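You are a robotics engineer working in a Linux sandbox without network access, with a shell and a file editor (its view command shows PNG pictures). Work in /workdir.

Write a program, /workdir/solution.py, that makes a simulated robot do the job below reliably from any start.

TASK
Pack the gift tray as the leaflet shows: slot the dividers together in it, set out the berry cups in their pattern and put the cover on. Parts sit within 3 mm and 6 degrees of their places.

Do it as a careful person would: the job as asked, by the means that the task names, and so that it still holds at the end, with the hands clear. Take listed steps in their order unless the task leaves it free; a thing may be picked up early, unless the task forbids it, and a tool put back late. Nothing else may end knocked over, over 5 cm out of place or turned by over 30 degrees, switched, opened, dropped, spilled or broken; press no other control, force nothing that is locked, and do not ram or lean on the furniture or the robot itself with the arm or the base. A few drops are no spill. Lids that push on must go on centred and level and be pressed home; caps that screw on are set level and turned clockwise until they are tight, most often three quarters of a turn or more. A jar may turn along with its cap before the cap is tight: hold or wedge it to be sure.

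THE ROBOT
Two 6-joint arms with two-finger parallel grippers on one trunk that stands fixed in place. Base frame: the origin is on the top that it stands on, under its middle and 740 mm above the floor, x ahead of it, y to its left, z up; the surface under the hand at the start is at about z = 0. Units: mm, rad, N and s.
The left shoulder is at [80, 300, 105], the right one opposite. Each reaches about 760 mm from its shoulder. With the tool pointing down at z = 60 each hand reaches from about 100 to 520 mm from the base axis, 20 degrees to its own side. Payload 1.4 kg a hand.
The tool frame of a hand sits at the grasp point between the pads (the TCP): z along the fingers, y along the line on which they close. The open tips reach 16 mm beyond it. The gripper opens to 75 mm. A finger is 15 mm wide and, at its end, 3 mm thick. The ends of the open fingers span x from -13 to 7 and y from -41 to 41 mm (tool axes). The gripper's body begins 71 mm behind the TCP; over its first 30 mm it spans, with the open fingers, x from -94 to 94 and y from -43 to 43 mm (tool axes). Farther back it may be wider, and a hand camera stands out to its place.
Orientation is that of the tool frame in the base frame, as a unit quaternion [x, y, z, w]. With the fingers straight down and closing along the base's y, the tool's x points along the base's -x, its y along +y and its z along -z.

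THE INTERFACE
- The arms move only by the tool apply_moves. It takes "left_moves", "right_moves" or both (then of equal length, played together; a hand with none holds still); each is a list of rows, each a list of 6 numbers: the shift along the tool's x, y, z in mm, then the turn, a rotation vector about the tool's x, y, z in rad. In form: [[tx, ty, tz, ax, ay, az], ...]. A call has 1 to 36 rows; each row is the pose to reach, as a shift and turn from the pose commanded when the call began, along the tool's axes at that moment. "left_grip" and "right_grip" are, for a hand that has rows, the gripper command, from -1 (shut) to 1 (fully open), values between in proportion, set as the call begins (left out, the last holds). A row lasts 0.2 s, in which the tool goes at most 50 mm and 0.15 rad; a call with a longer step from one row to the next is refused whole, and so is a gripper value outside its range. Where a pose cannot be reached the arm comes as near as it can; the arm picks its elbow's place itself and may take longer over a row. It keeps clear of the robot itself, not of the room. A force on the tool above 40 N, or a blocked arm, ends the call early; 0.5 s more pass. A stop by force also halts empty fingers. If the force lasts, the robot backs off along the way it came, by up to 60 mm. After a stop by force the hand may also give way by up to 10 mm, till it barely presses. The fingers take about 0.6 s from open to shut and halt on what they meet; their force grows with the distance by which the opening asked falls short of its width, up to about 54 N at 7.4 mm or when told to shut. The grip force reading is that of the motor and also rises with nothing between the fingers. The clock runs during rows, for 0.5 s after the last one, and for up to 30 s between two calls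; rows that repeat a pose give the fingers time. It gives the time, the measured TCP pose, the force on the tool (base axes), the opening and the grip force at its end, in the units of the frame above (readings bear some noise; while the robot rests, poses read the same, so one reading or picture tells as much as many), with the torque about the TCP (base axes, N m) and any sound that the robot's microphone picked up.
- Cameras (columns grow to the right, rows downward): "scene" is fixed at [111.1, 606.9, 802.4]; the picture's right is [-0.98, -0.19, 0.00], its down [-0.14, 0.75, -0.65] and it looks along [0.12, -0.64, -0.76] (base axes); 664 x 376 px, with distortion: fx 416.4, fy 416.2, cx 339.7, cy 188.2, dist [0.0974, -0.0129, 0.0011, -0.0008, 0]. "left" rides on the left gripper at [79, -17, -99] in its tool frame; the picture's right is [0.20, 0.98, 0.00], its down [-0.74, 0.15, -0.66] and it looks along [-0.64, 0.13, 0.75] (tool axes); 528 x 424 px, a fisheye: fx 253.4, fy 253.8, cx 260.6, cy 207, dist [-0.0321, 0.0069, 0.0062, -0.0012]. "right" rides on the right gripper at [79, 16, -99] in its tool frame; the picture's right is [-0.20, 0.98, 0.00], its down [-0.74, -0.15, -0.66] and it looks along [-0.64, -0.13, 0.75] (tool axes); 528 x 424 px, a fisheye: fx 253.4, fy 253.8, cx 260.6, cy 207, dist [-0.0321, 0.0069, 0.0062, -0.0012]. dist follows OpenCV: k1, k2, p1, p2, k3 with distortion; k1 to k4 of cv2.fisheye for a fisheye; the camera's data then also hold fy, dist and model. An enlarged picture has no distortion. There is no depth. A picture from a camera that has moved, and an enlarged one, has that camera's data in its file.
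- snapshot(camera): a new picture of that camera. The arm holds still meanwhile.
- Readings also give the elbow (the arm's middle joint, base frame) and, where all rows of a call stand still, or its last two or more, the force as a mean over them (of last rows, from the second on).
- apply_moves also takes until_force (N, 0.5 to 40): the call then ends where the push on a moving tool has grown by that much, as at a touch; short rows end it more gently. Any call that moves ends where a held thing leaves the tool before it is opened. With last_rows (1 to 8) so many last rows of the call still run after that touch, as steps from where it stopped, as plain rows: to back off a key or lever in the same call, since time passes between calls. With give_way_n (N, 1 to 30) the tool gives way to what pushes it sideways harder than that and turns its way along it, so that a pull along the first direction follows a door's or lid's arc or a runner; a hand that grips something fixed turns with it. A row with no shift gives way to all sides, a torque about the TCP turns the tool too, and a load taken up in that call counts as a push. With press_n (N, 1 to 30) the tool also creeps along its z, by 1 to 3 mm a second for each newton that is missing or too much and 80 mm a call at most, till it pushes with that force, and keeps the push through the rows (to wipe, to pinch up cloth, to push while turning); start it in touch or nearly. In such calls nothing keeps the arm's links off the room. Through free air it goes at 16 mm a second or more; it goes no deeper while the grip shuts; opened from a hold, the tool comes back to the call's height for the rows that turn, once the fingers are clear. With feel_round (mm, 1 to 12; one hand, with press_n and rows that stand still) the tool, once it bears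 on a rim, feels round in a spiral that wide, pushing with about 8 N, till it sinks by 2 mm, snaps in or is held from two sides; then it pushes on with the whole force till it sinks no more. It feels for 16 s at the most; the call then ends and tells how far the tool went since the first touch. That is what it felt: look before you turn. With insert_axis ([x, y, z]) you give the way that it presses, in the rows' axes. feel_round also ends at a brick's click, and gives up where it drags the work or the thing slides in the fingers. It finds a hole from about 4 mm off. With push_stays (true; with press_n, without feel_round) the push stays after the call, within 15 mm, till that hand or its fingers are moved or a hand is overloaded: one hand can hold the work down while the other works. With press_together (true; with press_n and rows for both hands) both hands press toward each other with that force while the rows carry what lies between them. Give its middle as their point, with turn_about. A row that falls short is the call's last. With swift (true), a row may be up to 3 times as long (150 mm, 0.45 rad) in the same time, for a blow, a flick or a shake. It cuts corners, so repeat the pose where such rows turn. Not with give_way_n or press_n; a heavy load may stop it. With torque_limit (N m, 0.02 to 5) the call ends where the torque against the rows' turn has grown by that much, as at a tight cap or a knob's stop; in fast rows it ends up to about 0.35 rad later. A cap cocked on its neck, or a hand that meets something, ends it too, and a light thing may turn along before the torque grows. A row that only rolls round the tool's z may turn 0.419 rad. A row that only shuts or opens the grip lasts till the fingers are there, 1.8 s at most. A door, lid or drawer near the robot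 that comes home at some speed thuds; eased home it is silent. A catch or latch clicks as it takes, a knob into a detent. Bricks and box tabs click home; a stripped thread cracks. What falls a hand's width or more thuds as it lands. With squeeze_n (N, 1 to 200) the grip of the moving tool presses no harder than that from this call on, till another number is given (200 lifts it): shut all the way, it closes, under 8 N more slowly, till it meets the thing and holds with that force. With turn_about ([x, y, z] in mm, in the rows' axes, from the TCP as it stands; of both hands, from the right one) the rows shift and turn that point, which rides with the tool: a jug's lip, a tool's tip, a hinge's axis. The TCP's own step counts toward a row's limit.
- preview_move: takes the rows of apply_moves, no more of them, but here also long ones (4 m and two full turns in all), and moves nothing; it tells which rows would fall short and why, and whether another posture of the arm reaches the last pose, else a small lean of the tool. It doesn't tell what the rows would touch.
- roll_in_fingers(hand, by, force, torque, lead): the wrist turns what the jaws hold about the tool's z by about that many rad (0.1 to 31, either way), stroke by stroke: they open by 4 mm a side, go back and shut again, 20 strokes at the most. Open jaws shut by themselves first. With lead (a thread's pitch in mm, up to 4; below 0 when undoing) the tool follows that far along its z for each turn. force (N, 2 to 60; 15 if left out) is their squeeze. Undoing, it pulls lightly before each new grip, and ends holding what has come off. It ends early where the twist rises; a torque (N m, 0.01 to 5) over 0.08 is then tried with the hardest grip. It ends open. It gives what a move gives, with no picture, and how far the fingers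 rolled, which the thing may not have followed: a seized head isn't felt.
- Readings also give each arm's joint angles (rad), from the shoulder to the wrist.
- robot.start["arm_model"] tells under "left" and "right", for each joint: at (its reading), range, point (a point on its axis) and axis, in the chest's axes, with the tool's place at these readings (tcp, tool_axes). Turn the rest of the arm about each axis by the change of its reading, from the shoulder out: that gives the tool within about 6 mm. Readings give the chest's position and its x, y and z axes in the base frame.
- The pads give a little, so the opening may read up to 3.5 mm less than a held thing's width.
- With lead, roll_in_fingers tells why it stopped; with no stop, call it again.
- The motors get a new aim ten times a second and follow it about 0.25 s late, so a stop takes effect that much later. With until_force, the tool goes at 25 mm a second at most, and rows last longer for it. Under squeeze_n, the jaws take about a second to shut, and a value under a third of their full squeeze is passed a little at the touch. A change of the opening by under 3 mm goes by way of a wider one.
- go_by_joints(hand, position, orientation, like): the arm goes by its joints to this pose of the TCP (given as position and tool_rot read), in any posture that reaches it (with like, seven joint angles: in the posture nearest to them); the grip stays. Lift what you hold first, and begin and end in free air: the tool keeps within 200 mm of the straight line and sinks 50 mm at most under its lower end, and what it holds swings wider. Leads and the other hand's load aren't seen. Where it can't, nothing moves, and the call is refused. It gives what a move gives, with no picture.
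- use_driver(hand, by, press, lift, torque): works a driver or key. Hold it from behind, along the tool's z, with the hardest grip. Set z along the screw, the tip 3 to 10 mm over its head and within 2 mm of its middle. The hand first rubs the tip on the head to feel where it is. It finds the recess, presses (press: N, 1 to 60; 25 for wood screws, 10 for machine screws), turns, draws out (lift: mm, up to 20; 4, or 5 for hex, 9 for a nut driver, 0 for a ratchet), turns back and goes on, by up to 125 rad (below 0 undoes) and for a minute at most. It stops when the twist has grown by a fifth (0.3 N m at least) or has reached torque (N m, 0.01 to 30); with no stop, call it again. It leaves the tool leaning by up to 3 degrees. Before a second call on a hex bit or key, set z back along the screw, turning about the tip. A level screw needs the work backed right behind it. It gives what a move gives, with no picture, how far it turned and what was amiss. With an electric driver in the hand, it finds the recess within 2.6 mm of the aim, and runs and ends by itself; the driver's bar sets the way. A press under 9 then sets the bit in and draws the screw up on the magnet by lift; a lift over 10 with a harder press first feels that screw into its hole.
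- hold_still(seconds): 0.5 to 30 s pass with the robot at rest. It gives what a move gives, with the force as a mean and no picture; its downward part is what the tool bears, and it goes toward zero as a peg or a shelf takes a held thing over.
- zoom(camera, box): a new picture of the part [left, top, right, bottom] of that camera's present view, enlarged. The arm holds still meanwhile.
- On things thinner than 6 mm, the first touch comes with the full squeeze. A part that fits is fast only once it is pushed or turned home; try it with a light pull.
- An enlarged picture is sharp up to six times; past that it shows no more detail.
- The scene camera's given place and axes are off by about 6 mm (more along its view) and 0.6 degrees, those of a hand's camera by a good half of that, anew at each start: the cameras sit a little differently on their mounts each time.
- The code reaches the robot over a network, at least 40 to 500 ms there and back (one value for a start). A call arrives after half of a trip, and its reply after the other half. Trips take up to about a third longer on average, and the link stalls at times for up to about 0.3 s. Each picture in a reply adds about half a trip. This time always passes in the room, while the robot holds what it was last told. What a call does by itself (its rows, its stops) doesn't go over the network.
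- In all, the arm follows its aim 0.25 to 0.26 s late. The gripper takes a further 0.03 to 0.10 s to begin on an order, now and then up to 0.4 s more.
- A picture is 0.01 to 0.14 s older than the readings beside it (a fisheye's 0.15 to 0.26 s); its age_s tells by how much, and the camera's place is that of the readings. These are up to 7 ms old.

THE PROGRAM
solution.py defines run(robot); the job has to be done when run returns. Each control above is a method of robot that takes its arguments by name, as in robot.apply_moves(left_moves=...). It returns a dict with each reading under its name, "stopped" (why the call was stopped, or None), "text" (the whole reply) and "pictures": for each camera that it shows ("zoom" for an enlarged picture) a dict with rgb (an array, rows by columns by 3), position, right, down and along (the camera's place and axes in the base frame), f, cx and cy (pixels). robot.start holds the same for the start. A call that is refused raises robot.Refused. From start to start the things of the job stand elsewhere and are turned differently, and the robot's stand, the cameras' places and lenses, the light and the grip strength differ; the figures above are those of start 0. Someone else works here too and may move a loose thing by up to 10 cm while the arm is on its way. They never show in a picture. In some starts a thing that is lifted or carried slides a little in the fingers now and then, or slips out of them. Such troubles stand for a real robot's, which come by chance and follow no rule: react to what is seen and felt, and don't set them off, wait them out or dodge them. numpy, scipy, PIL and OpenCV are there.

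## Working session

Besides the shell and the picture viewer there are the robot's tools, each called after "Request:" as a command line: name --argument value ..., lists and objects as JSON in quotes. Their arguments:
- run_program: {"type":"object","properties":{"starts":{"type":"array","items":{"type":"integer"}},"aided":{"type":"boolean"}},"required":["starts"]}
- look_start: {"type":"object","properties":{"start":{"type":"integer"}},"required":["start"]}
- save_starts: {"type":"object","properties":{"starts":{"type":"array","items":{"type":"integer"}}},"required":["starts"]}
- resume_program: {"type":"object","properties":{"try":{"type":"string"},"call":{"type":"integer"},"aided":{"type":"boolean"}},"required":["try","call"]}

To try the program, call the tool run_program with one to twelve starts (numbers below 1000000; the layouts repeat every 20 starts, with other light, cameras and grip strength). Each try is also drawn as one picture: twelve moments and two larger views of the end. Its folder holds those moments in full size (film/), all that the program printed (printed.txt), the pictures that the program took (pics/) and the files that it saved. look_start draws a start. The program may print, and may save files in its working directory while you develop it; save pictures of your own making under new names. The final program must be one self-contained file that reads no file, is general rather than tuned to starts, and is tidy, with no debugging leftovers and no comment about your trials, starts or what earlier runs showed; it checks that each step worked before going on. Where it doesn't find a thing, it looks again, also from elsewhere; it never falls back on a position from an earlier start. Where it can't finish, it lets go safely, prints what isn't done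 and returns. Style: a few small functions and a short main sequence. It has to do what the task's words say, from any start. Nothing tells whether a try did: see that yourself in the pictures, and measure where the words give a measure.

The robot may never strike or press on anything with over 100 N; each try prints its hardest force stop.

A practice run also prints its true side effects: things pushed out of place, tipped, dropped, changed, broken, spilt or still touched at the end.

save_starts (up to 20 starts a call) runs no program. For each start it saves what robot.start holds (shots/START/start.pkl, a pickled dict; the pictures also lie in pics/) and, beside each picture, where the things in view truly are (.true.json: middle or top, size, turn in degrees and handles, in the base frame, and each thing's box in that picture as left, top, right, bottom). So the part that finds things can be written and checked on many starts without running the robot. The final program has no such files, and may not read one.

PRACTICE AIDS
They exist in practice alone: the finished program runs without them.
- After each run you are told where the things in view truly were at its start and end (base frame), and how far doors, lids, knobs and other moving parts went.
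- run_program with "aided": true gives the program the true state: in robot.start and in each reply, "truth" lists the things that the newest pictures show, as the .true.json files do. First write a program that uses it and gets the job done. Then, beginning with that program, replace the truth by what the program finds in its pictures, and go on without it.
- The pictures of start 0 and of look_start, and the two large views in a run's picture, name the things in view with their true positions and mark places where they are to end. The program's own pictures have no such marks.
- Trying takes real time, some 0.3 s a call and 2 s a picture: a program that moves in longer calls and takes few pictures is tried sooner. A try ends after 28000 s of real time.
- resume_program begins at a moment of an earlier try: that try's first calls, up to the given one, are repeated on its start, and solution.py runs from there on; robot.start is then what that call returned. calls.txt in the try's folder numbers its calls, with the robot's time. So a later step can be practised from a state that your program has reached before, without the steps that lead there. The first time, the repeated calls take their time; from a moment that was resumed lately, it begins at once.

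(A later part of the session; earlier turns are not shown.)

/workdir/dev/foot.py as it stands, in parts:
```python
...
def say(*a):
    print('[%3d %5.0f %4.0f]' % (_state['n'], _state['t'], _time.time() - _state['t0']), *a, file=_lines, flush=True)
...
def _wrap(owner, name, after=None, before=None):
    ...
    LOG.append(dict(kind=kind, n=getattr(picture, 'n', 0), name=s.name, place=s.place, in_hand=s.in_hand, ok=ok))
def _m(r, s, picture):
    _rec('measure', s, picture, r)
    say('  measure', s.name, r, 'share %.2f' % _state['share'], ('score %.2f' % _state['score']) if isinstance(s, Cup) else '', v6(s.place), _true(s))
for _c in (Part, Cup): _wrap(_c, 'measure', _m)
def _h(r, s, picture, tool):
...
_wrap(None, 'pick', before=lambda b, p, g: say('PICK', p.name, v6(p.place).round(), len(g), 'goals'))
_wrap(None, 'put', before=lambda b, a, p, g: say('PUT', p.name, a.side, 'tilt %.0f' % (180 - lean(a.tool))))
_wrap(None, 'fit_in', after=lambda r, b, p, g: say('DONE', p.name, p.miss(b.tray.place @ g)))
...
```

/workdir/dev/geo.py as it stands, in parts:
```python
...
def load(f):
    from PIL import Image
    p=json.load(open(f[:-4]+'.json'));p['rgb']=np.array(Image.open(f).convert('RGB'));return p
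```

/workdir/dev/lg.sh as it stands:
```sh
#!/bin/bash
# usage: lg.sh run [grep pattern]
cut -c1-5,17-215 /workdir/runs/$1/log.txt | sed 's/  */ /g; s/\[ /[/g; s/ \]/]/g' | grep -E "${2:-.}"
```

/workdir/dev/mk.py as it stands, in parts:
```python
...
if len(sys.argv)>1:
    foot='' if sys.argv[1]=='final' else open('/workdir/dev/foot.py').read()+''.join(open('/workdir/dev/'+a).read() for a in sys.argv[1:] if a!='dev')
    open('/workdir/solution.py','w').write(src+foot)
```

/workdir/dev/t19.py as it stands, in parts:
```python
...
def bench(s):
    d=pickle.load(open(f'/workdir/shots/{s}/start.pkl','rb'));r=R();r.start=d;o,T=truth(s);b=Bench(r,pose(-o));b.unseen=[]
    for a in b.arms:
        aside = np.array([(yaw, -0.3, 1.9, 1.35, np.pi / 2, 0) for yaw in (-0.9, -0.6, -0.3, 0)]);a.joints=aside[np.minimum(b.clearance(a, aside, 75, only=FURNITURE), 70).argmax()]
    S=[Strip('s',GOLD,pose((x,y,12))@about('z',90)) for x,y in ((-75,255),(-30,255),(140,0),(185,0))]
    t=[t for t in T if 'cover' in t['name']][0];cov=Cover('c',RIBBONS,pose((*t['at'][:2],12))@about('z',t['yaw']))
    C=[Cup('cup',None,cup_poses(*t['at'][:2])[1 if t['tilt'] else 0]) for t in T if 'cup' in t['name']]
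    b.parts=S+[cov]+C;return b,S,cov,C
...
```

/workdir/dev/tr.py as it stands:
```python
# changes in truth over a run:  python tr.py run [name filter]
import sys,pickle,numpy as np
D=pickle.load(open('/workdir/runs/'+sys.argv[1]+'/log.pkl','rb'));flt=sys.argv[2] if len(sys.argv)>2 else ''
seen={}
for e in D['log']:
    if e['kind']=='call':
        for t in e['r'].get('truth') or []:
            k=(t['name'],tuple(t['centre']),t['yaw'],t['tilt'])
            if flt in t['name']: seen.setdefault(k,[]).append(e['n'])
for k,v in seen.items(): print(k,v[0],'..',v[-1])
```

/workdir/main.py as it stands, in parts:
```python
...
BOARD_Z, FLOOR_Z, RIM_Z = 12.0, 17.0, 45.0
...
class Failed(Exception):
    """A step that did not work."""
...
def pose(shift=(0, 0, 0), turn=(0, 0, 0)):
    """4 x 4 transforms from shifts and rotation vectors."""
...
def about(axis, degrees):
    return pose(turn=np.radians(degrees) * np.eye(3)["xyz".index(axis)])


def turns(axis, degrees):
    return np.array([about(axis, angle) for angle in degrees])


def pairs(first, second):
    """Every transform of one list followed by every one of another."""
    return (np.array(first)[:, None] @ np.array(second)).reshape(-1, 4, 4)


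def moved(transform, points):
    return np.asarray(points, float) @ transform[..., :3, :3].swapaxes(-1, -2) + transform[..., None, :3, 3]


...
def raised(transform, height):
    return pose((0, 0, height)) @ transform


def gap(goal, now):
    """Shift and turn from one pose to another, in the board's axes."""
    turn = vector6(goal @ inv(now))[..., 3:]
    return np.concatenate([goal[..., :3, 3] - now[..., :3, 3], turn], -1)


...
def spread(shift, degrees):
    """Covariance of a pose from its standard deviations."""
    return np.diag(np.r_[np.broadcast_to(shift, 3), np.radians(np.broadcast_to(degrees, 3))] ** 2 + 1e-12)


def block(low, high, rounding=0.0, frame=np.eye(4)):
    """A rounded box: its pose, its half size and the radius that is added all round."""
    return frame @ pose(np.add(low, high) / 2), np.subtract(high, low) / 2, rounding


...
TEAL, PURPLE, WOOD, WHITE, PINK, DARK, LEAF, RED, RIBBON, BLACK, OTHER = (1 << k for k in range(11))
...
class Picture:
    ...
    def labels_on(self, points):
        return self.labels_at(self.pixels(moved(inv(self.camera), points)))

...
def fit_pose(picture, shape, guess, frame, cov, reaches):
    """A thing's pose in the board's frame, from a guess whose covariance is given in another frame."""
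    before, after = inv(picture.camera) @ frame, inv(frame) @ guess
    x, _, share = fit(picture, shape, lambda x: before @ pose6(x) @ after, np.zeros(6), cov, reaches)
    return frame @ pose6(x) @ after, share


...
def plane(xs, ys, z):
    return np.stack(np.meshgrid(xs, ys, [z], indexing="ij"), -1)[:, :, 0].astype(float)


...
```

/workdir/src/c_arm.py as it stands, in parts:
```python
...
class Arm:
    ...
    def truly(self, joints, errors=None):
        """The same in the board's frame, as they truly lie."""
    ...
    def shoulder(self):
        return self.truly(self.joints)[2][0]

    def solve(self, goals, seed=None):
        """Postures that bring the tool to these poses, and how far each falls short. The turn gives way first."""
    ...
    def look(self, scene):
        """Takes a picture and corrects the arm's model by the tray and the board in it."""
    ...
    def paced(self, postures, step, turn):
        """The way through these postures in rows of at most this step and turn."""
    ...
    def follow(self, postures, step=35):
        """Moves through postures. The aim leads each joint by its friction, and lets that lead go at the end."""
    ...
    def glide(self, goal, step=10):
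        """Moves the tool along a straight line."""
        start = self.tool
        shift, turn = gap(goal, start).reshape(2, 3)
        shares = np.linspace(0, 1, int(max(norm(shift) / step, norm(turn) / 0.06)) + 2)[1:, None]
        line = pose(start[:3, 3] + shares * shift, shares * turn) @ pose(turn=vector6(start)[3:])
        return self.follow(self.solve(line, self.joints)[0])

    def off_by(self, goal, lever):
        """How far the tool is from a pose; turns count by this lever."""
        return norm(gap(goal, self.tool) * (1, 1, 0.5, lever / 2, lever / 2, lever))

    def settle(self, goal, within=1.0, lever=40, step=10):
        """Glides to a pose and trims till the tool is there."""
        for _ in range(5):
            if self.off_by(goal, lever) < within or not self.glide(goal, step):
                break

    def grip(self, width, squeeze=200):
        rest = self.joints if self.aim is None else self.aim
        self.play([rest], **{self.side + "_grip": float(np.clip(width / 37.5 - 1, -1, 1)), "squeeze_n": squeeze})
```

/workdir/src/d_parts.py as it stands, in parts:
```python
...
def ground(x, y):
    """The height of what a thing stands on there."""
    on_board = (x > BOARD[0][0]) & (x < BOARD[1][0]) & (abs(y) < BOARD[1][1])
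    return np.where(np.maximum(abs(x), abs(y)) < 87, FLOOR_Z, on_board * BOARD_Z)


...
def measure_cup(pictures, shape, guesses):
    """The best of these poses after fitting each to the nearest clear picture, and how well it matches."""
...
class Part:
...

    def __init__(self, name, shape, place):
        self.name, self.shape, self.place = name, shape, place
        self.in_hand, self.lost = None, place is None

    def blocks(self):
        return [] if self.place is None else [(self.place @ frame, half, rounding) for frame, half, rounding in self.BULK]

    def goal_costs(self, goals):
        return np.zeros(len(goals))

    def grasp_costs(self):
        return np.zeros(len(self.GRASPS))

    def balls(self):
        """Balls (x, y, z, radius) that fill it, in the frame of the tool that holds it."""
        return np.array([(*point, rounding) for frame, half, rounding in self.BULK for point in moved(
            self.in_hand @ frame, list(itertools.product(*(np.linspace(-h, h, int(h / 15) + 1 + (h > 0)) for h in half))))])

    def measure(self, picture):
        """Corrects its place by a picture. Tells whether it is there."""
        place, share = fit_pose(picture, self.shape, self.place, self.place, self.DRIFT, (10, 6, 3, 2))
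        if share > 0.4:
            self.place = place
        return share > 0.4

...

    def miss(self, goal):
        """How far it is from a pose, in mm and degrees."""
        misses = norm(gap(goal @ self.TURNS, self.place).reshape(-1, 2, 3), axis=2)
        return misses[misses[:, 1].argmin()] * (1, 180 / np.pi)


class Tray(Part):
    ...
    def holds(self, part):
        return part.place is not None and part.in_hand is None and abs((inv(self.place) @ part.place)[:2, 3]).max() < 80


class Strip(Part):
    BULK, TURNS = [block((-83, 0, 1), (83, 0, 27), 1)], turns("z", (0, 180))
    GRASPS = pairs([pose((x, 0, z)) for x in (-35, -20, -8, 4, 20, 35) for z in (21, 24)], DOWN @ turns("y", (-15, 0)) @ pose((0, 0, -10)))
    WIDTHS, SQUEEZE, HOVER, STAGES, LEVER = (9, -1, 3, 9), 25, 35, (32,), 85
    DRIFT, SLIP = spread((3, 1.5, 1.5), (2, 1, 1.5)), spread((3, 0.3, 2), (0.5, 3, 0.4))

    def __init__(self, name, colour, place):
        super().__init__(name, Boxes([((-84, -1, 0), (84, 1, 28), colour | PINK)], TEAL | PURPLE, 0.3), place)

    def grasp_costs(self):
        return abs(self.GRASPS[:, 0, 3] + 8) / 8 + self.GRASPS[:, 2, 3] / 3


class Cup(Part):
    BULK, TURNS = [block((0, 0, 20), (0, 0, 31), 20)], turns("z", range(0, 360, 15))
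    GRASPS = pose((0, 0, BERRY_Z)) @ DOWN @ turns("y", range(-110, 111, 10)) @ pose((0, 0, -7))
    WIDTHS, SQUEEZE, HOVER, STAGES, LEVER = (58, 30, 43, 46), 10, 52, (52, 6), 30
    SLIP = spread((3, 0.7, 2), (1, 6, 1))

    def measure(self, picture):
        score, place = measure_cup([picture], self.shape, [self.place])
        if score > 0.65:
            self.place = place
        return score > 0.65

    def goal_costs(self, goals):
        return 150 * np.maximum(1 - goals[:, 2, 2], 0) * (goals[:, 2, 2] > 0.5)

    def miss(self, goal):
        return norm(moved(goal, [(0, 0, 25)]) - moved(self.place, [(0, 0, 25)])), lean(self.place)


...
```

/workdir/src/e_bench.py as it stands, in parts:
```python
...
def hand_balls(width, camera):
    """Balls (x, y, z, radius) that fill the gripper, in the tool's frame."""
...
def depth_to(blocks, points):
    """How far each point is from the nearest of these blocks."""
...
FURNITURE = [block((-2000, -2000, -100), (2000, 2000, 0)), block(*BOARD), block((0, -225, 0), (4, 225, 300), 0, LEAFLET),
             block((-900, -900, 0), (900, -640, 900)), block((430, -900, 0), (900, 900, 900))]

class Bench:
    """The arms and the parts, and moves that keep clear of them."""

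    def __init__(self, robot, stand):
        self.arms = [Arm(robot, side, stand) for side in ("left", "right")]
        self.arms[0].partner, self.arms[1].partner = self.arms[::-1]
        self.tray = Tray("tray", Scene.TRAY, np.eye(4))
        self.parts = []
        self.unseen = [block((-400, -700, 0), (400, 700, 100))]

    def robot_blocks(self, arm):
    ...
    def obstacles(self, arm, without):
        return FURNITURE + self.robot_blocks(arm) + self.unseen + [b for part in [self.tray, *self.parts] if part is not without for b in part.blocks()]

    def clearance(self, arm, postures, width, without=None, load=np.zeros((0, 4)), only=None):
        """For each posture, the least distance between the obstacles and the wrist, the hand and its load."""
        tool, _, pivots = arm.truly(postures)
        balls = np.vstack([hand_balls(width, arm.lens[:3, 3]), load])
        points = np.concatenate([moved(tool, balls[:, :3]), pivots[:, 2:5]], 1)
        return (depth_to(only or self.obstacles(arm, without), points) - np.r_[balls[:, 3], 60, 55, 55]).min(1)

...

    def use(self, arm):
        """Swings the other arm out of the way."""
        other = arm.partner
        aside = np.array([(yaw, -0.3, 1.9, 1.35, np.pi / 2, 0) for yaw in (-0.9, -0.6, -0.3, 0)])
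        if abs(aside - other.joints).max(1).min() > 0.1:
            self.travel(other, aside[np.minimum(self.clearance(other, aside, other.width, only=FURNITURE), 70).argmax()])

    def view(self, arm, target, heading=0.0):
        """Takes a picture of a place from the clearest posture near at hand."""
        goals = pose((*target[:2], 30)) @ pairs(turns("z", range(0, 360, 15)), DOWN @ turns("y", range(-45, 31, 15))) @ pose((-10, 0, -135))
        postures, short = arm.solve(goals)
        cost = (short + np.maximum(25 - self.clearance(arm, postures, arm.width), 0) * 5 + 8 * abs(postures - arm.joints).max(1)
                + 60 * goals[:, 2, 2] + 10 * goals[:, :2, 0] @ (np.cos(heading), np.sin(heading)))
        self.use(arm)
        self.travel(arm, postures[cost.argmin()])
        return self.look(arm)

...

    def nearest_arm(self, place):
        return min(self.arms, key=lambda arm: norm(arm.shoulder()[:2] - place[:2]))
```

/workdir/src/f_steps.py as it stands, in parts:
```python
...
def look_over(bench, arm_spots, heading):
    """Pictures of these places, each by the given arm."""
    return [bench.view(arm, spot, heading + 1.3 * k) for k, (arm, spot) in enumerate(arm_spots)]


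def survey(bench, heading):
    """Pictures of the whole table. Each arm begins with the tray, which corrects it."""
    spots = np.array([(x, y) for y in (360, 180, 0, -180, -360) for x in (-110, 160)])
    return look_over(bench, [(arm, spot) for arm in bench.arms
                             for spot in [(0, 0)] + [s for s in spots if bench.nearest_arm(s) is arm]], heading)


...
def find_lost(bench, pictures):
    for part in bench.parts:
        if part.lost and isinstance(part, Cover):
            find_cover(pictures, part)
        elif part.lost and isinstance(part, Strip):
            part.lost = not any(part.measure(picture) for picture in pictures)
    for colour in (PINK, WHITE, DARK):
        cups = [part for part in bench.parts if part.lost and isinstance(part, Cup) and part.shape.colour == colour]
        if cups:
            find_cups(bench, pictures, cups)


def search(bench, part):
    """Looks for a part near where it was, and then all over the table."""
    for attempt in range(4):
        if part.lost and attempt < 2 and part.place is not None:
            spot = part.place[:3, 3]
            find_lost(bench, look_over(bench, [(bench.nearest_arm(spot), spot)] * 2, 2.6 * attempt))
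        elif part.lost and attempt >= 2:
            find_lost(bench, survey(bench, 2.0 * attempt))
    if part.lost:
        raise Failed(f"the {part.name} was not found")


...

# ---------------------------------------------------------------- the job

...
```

View /workdir/m.png

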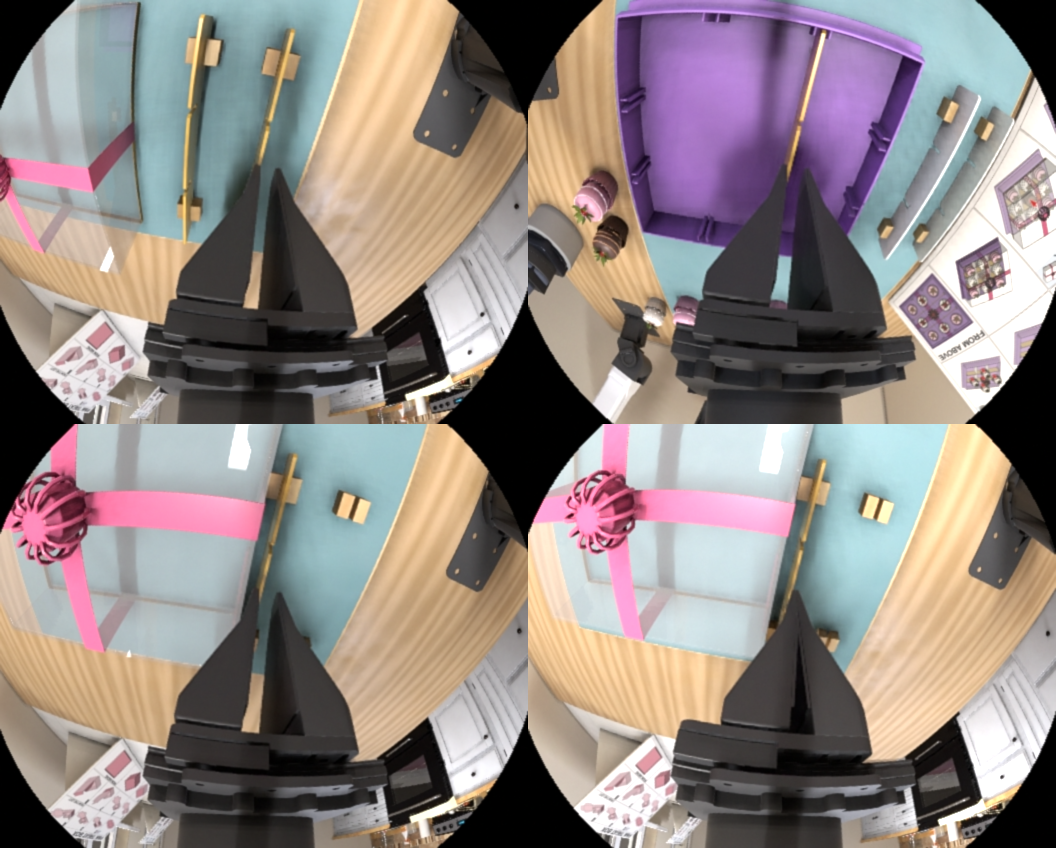

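```bash
cd /workdir
python - <<'E'
def sub(f,a,b,n=1):
    s=open('src/'+f).read(); assert s.count(a)>=1,(f,a); open('src/'+f,'w').write(s.replace(a,b) if n==0 else s.replace(a,b,n))
def between(f,a,b,new):
    s=open('src/'+f).read(); i=s.index(a); j=s.index(b,i) if b else len(s); open('src/'+f,'w').write(s[:i]+new+s[j:])
between('d_parts.py','    def balls(self):','    def miss(self, goal):','''    def balls(self, place):
        """Balls (x, y, z, radius) that fill it in this pose."""
        return np.array([(*point, rounding) for frame, half, rounding in self.BULK for point in moved(
            place @ frame, list(itertools.product(*(np.linspace(-h, h, int(h / 15) + 1 + (h > 0)) for h in half))))])

    def fitted(self, picture):
        """Its pose as a picture has it, and how well that matches."""
        return fit_pose(picture, self.shape, self.place, self.place, self.DRIFT, (10, 6, 3, 2))

    def measure(self, picture, least=1.0):
        """Corrects its place by a picture. Tells whether it matches by at least this part of a sure match."""
        place, match = self.fitted(picture)
        if match > self.SURE:
            self.place = place
        return match > least * self.SURE

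    def measure_in_hand(self, picture, tool):
        """Corrects how it sits in the fingers."""
        pads, results = tool @ pose((0, 0, 8)), []
        for slip in [np.eye(4), pose((0, 0, 8)), *turns("y", (-15, 15, -35, 35))]:
            results.append(fit_pose(picture, self.shape, pads @ slip @ inv(pads) @ tool @ self.in_hand, pads, self.SLIP, (20, 10, 6, 3, 2)))
            if results[-1][1] > 0.5:
                break
        place, match = max(results, key=lambda result: result[1])
        if match > 0.3:
            self.in_hand = inv(tool) @ place
        self.place = tool @ self.in_hand

''')
sub('d_parts.py','''    """

    def __init__(self, name, shape, place):''','''    """
    SURE = 0.4

    def __init__(self, name, shape, place):''')
between('d_parts.py','''    def measure(self, picture):
        score, place''','    def goal_costs','''    def fitted(self, picture):
        return measure_cup([picture], self.shape, [self.place])[::-1]

''')
sub('d_parts.py',"    SLIP = spread((3, 0.7, 2), (1, 6, 1))","    SURE, SLIP = 0.6, spread((3, 0.7, 2), (1, 6, 1))")
sub('d_parts.py',"(9, -1, 3, 9)","(9, 0.5, 3, 9)")
sub('d_parts.py',"""colour | PINK)], TEAL | PURPLE, 0.3), place)
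""","""colour | PINK)], TEAL | PURPLE, 0.3), place)
        self.holder = place
""")
between('e_bench.py','    def clearance(','    def use(','''    def clearance(self, arm, postures, blocks, width=None):
        """For each posture, the least distance between these blocks and the wrist, the hand and its load."""
        tool, _, pivots = arm.truly(postures)
        balls = hand_balls(width or arm.width, arm.lens[:3, 3])
        if arm.load and not width:
            balls = np.vstack([balls, arm.load.balls(arm.load.in_hand)])
        points = np.concatenate([moved(tool, balls[:, :3]), pivots[:, 2:5]], 1)
        return (depth_to(blocks, points) - np.r_[balls[:, 3], 60, 55, 55]).min(1)

    def travel(self, arm, goal):
        """Goes to a posture, straight or up and over, whichever keeps clearer and above the loose things."""
        ends = np.array([arm.joints, goal])
        tools, ways = arm.truly(ends)[0], [ends]
        for height in (100, 125, 150, 180, 220):
            lifted = tools.copy()
            lifted[:, 2, 3] = np.maximum(tools[:, 2, 3], height)
            ways.append(np.insert(ends, 1, arm.solve(lifted, ends)[0], 0))

        def cost(way):
            rows = np.array(arm.paced(way, 12, 0.1))
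            return (np.maximum(22 - self.clearance(arm, rows, self.obstacles(arm, arm.load)), 0) ** 3
                    + 20 * np.clip(5 - self.clearance(arm, rows, [LAYER]), 0, 40) + 60).sum()
        return arm.follow(np.repeat(min(ways, key=cost)[1:], 2, 0)[:-1])

''')
sub('e_bench.py',"self.clearance(other, aside, other.width, only=FURNITURE)","self.clearance(other, aside, FURNITURE)")
sub('e_bench.py',"self.clearance(arm, postures, arm.width)","self.clearance(arm, postures, self.obstacles(arm, arm.load) + [LAYER])")
sub('e_bench.py',"        self.unseen = [block((-400, -700, 0), (400, 700, 100))]\n","")
sub('e_bench.py'," + self.unseen","")
sub('e_bench.py',"\n\nclass Bench:","LAYER = block((-400, -700, 0), (400, 700, 100))\n\n\nclass Bench:")
sub('e_bench.py',"]\n\nLAYER","]\nLAYER") if "]\n\nLAYER" in open('src/e_bench.py').read() else None
sub('e_bench.py','''    def nearest_arm(''','''    def in_view(self, picture, part):
        """Whether a good deal of the part would show in the picture."""
        points = part.balls(part.place)[:, :3]
        sight = np.linspace(points, picture.camera[:3, 3], 20)
        others = [b for other in self.parts if other is not part for b in other.blocks()]
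        return ((picture.labels_on(points) > 0) & (depth_to(others, sight).min(0) > 0)).mean() > 0.5

    def nearest_arm(''')
between('f_steps.py','def search(','# ---------------------------------------------------------------- the job','''def search(bench):
    """Looks for whatever is lost near where it was, and then all over the table."""
    for attempt in range(5):
        lost = [part for part in bench.parts if part.lost]
        if not lost:
            return
        if attempt < 2 and lost[0].place is not None:
            spot = lost[0].place[:3, 3]
            find_lost(bench, look_over(bench, [(bench.nearest_arm(spot), spot)] * 2, 2.6 * attempt))
        elif attempt < 4:
            find_lost(bench, survey(bench, 2.0 * attempt))
    raise Failed(f"the {lost[0].name} was not found")


def check_around(bench, arm, part):
    """Measures a part and its neighbours in a new picture, and fails if one of them has been moved."""
    picture, before = bench.look(arm), part.place
    part.lost = not part.measure(picture)
    for other in bench.parts:
        near = depth_to(other.blocks(), before[:3, 3]) < 170 and not bench.tray.holds(other)
        if other is not part and near and not isinstance(other, Strip) and bench.in_view(picture, other):
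            other.lost = not other.measure(picture, 0.6)
    if any(other.lost for other in bench.parts) or norm(gap(part.place, before) * np.repeat([1, 40], 3)) > 12:
        raise Failed("something has been moved")


# ---------------------------------------------------------------- picking and placing

def reach_costs(bench, arm, part, tools, width):
    """What speaks against each tool pose, coming from above; infinite where it is out of reach or would touch."""
    costs, down = np.full(len(tools), np.inf), np.flatnonzero(tools[:, 2, 2] < -0.55)
    if len(down):
        low, short = arm.solve(tools[down])
        high, short_high = arm.solve(raised(tools[down], part.HOVER), low)
        keep = np.maximum(short, short_high) < 0.5
        down, postures = down[keep], np.array([low[keep], high[keep]])
    if len(down):
        room = bench.clearance(arm, postures.reshape(-1, 6), bench.obstacles(arm, part), width).reshape(2, -1).min(0)
        spare = np.minimum(postures - arm.limits[0], arm.limits[1] - postures).min((0, 2))
        costs[down] = np.where(room > 0.5, 30 / np.clip(room, 0.5, 20) + 12 * (1 + tools[down, 2, 2]) + 0.3 / (spare + 0.05), np.inf)
    return costs


def plan(bench, part, goals):
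    """The best way to grip a part so that it can be put at one of the goals: cost, arm, its turn and the grasp."""
    best = (np.inf, None, None, None)
    for arm in bench.arms:
        picks = reach_costs(bench, arm, part, pairs(part.place @ part.TURNS, part.GRASPS), part.WIDTHS[0]).reshape(len(part.TURNS), -1)
        usable = np.flatnonzero(np.isfinite(picks.min(0)))
        if len(usable):
            puts = reach_costs(bench, arm, part, pairs(bench.tray.place @ goals, part.GRASPS[usable]), part.WIDTHS[3]).reshape(len(goals), -1)
            costs = picks.min(0)[usable] + (puts + part.goal_costs(goals)[:, None]).min(0) + part.grasp_costs()[usable]
            k = usable[costs.argmin()]
            if costs.min() < best[0]:
                best = (costs.min(), arm, part.TURNS[picks[:, k].argmin()], part.GRASPS[k])
    return best


def watch(bench, arm):
    """Checks by the opening that the part is still in the hand, and by a picture how it sits there."""
    part = arm.load
    if not part.WIDTHS[1] < arm.width < part.WIDTHS[2]:
        part.lost, part.in_hand, arm.load = True, None, None
        arm.grip(part.WIDTHS[3])
        raise Failed(f"the {part.name} is not in the hand")
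    part.measure_in_hand(bench.look(arm), arm.tool)


def pick(bench, part, goals):
    """Comes down on a part while looking at it, grips it and lifts it. Returns the arm."""
    _, arm, turn, grasp = plan(bench, part, goals)
    part.place = part.place @ turn
    bench.use(arm)
    arm.grip(part.WIDTHS[0])
    above = raised(part.place @ grasp, max(125 - (part.place @ grasp)[2, 3], 45))
    bench.travel(arm, arm.solve(above[None])[0][0])
    for height, within in ((32, 4), (17, 1.5)):
        check_around(bench, arm, part)
        if bench.clearance(arm, arm.solve((part.place @ grasp)[None])[0], bench.obstacles(arm, part)) < -1:
            raise Failed(f"something is in the way of the {part.name}")
        arm.settle(raised(part.place @ grasp, height), within)
    if not arm.settle(part.place @ grasp, 1.2, part.LEVER):
        arm.glide(raised(arm.tool, 50))
        raise Failed(f"the hand does not get to the {part.name}")
    arm.grip(0, part.SQUEEZE)
    arm.load, part.in_hand = part, inv(grasp)
    part.in_hand[[0, 2], 3] = (inv(arm.tool) @ part.place)[[0, 2], 3]
    arm.glide(raised(arm.tool, part.HOVER))
    watch(bench, arm)
    return arm


def align(bench, arm, goal):
    """Brings the held part to a pose in the tray's frame, by eye."""
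    part = arm.load
    for _ in range(4):
        arm.settle(bench.tray.place @ goal @ inv(part.in_hand), 0.9, part.LEVER)
        watch(bench, arm)
        if arm.off_by(bench.tray.place @ goal @ inv(part.in_hand), part.LEVER) < 1.2:
            break


def let_go(arm):
    part = arm.load
    arm.grip(part.WIDTHS[3])
    arm.load = part.in_hand = None
    arm.glide(raised(arm.tool, part.HOVER))


def put(bench, arm, goals):
    """Sets the held part down at the handiest goal, lets go and looks where it has come to rest."""
    part = arm.load
    costs = reach_costs(bench, arm, part, bench.tray.place @ goals @ inv(part.in_hand), part.WIDTHS[3]) + part.goal_costs(goals)
    if np.isinf(costs.min()):
        raise Failed(f"the {part.name} can't be set down as it is held")
    goal = goals[costs.argmin()]
    bench.travel(arm, arm.solve(raised(bench.tray.place @ goal @ inv(part.in_hand), part.HOVER)[None])[0][0])
    for _ in range(4):
        for height in part.STAGES:
            align(bench, arm, raised(goal, height))
        arm.glide(raised(bench.tray.place @ goal @ inv(part.in_hand), -1), 5)
        watch(bench, arm)
        if norm(gap(part.place, bench.tray.place @ goal) * np.repeat([1, part.LEVER / 2], 3)) < 4:
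            break
    else:
        arm.glide(raised(arm.tool, part.HOVER))
        raise Failed(f"the {part.name} does not go home")
    let_go(arm)
    part.place = bench.tray.place @ (goal if not 0.5 < goal[2, 2] < 0.99 else pose(goal[:3, 3] * (1, 1, 0) + (0, 0, BOARD_Z)))
    part.lost = not part.measure(bench.look(arm))


def resting_places(bench, part, near):
    """Where a part can wait, in the tray's frame: a divider's holder, or free spots on the board that are handy to a place."""
    if isinstance(part, Strip):
        return inv(bench.tray.place) @ part.holder @ part.TURNS
    others = [b for other in [bench.tray, *bench.parts] if other is not part for b in other.blocks()]
    others += [b for strip in bench.parts[:4] for b in Strip("holder", 0, strip.holder).blocks()]
    spots, balls = plane(range(-75, 171, 15), range(-330, 331, 15), BOARD_Z).reshape(-1, 3), part.balls(np.eye(4))
    points = spots[:, None] + balls[:, :3]
    room = (depth_to(others, points) - balls[:, 3]).min(1)
    costs = (abs(norm(spots - bench.nearest_arm(near).shoulder(), axis=1) - 330) + 0.2 * norm(spots - near, axis=1)
             + 8 * np.maximum(50 - room, 0) + 1000 * (ground(points[..., 0], points[..., 1]) != BOARD_Z).any(1))
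    return inv(bench.tray.place) @ pairs(pose(spots[np.argsort(costs)[:3]]), part.TURNS[::2])


def choices(bench, part, goal):
    """Moves that get a part toward its goal, best first: there at once; a cup to where it stands or lies more handily;
    a neighbour out of the way."""
    yield part, goal @ part.TURNS
    if isinstance(part, Cup):
        spots = resting_places(bench, part, goal[:3, 3])
        yield part, pairs(spots, [raised(about("y", tilt), 16 * abs(np.sin(np.radians(tilt)))) for tilt in (0, -10, 10, -20, 20)])
        yield part, spots @ pose((0, 0, 20)) @ about("y", 100) @ pose((0, 0, -22))
    loose = [other for other in bench.parts[4:] if other is not part and not bench.tray.holds(other)]
    for other in sorted(loose, key=lambda other: depth_to(other.blocks(), part.place[:3, 3]))[:2]:
        yield other, resting_places(bench, other, other.place[:3, 3])


def put_aside(bench):
    """Sets down whatever a hand still holds, at a resting place or else right below."""
    for arm in bench.arms:
        try:
            if arm.load:
                put(bench, arm, resting_places(bench, arm.load, arm.tool[:3, 3]))
        except Failed:
            if arm.load:
                arm.load.lost = True
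                arm.glide(raised(arm.tool, FLOOR_Z - arm.load.balls(arm.load.place)[:, 2].min()), 5)
                let_go(arm)


def fit_in(bench, part, goal):
    """Brings a part to its place in the tray and checks that it sits there."""
    for _ in range(10):
        search(bench)
        if (part.miss(bench.tray.place @ goal) < np.array([2.0, 4.0])).all():
            return
        move = next((move for move in choices(bench, part, goal) if plan(bench, *move)[1]), None)
        if move is None:
            raise Failed(f"no hand can reach the {part.name}")
        try:
            put(bench, pick(bench, *move), move[1])
        except Failed:
            put_aside(bench)
    raise Failed(f"the {part.name} is not in its place")


''')
sub('f_steps.py',"""    for part in bench.parts:
        search(bench, part)
    bench.unseen = []
""","""    search(bench)
""")
between('c_arm.py','    def settle(','    def grip(','''    def settle(self, goal, within, lever=40):
        """Glides to a pose and trims till the tool is there. Tells whether it got near."""
        for trim in range(5):
            miss = self.off_by(goal, lever)
            if miss < within or miss > 6 and trim > 1 or not self.glide(goal):
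                break
        return self.off_by(goal, lever) < within + 2.5

''')
s=open('dev/foot.py').read()
s=s.replace("def _m(r, s, picture):","def _m(r, s, picture, *a):").replace("for _c in (Part, Cup): _wrap(_c, 'measure', _m)","_wrap(Part, 'measure', _m)")
s=s.replace("before=lambda b, a, p, g: say('PUT', p.name,","before=lambda b, a, g: say('PUT', a.load.name, len(g),")
s=s.replace("    say('  measure', s.name","    if not isinstance(s, Tray) or not r or norm(s.place[:3, 3] - _state.get('tr', 0)) > 0.7: _state.update(tr=s.place[:3, 3]) if isinstance(s, Tray) else 0; say('  measure', s.name")
open('dev/foot.py','w').write(s)
E
cd dev && python mk.py dev && sed -n 20,32p ../src/e_bench.py
```

```text
    return least


LEAFLET = pose((228, 10, 0)) @ about("y", 27)
FURNITURE = [block((-2000, -2000, -100), (2000, 2000, 0)), block(*BOARD), block((0, -225, 0), (4, 225, 300), 0, LEAFLET),
             block((-900, -900, 0), (900, -640, 900)), block((430, -900, 0), (900, 900, 900))]
LAYER = block((-400, -700, 0), (400, 700, 100))


class Bench:
    """The arms and the parts, and moves that keep clear of them."""

    def __init__(self, robot, stand):
```

Request:
run_program --starts '[1]' --aided true

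```text
start 1: the program ran to its end; ended at 1082 s after 607 calls; force stops 0; side effects: none; picture: runs/016_start1/film.png
truly, at the start (base frame, mm): divider strip middle [215.0, 435.0, 26.0], turned -90.0 degrees; divider strip middle [260.0, 435.0, 26.0], turned -90.0 degrees; divider strip middle [430.0, 180.0, 26.0], turned -90.0 degrees; divider strip middle [475.0, 180.0, 26.0], turned -90.0 degrees; berry cup middle [138.0, 105.0, 25.0], turned 8.0 degrees; berry cup middle [327.0, -154.0, 37.0], turned 92.0 degrees; berry cup middle [220.0, -94.0, 37.0], turned 14.0 degrees; berry cup middle [458.0, -182.0, 37.0], turned 21.0 degrees; berry cup middle [135.0, 41.0, 25.0], turned -34.0 degrees; berry cup middle [387.0, -228.0, 25.0], turned -170.0 degrees; berry cup middle [462.0, -113.0, 37.0], turned -136.0 degrees; berry cup middle [149.0, -154.0, 25.0], turned -96.0 degrees; berry cup middle [349.0, -64.0, 37.0], turned -64.0 degrees; gift cover middle [400.0, 435.0, 56.0], turned -90.0 degrees; gift tray parts board middle [340.0, 180.0, 12.0], turned -90.0 degrees; gift tray middle [290.0, 180.0, 29.0], turned -90.0 degrees
truly, at the end (base frame, mm): divider strip middle [317.0, 183.0, 31.0], turned 90.0 degrees; divider strip middle [260.0, 183.0, 31.0], turned 90.0 degrees; divider strip middle [288.0, 212.0, 31.0], turned 0.0 degrees; divider strip middle [289.0, 155.0, 31.0], turned -180.0 degrees; berry cup middle [327.0, -154.0, 37.0], turned 92.0 degrees; berry cup middle [220.0, -94.0, 37.0], turned 14.0 degrees; berry cup middle [458.0, -182.0, 37.0], turned 21.0 degrees; berry cup middle [284.0, 181.0, 42.0], turned -34.0 degrees; berry cup middle [387.0, -228.0, 25.0], turned -170.0 degrees; berry cup middle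 [462.0, -113.0, 37.0], turned -136.0 degrees; berry cup middle [284.0, 246.0, 42.0], turned -152.0 degrees; berry cup middle [349.0, -64.0, 37.0], turned -64.0 degrees; gift cover middle [406.0, 386.0, 56.0], turned -90.0 degrees; gift tray middle [289.0, 183.0, 29.0], turned -90.0 degrees; gift tray parts board middle [340.0, 180.0, 12.0], turned -90.0 degrees; gift tray leaflet middle [619.0, 161.0, 133.0], turned -89.0 degrees
Traceback (most recent call last):
  File "solution.py", line 1156, in run
    globals().get('trial', _run)(_state['spy'])
    ~~~~~~~~~~~~~~~~~~~~~~~~~~~~^^^^^^^^^^^^^^^
  File "solution.py", line 1081, in run
    fit_in(bench, cup, goal)
    ~~~~~~^^^^^^^^^^^^^^^^^^
  File "solution.py", line 1118, in g
    try: r = f(*a, **k)
             ~^^^^^^^^^
  File "solution.py", line 1046, in fit_in
    raise Failed(f"the {part.name} is not in its place")
<run_path>.Failed: the white cup is not in its place
```

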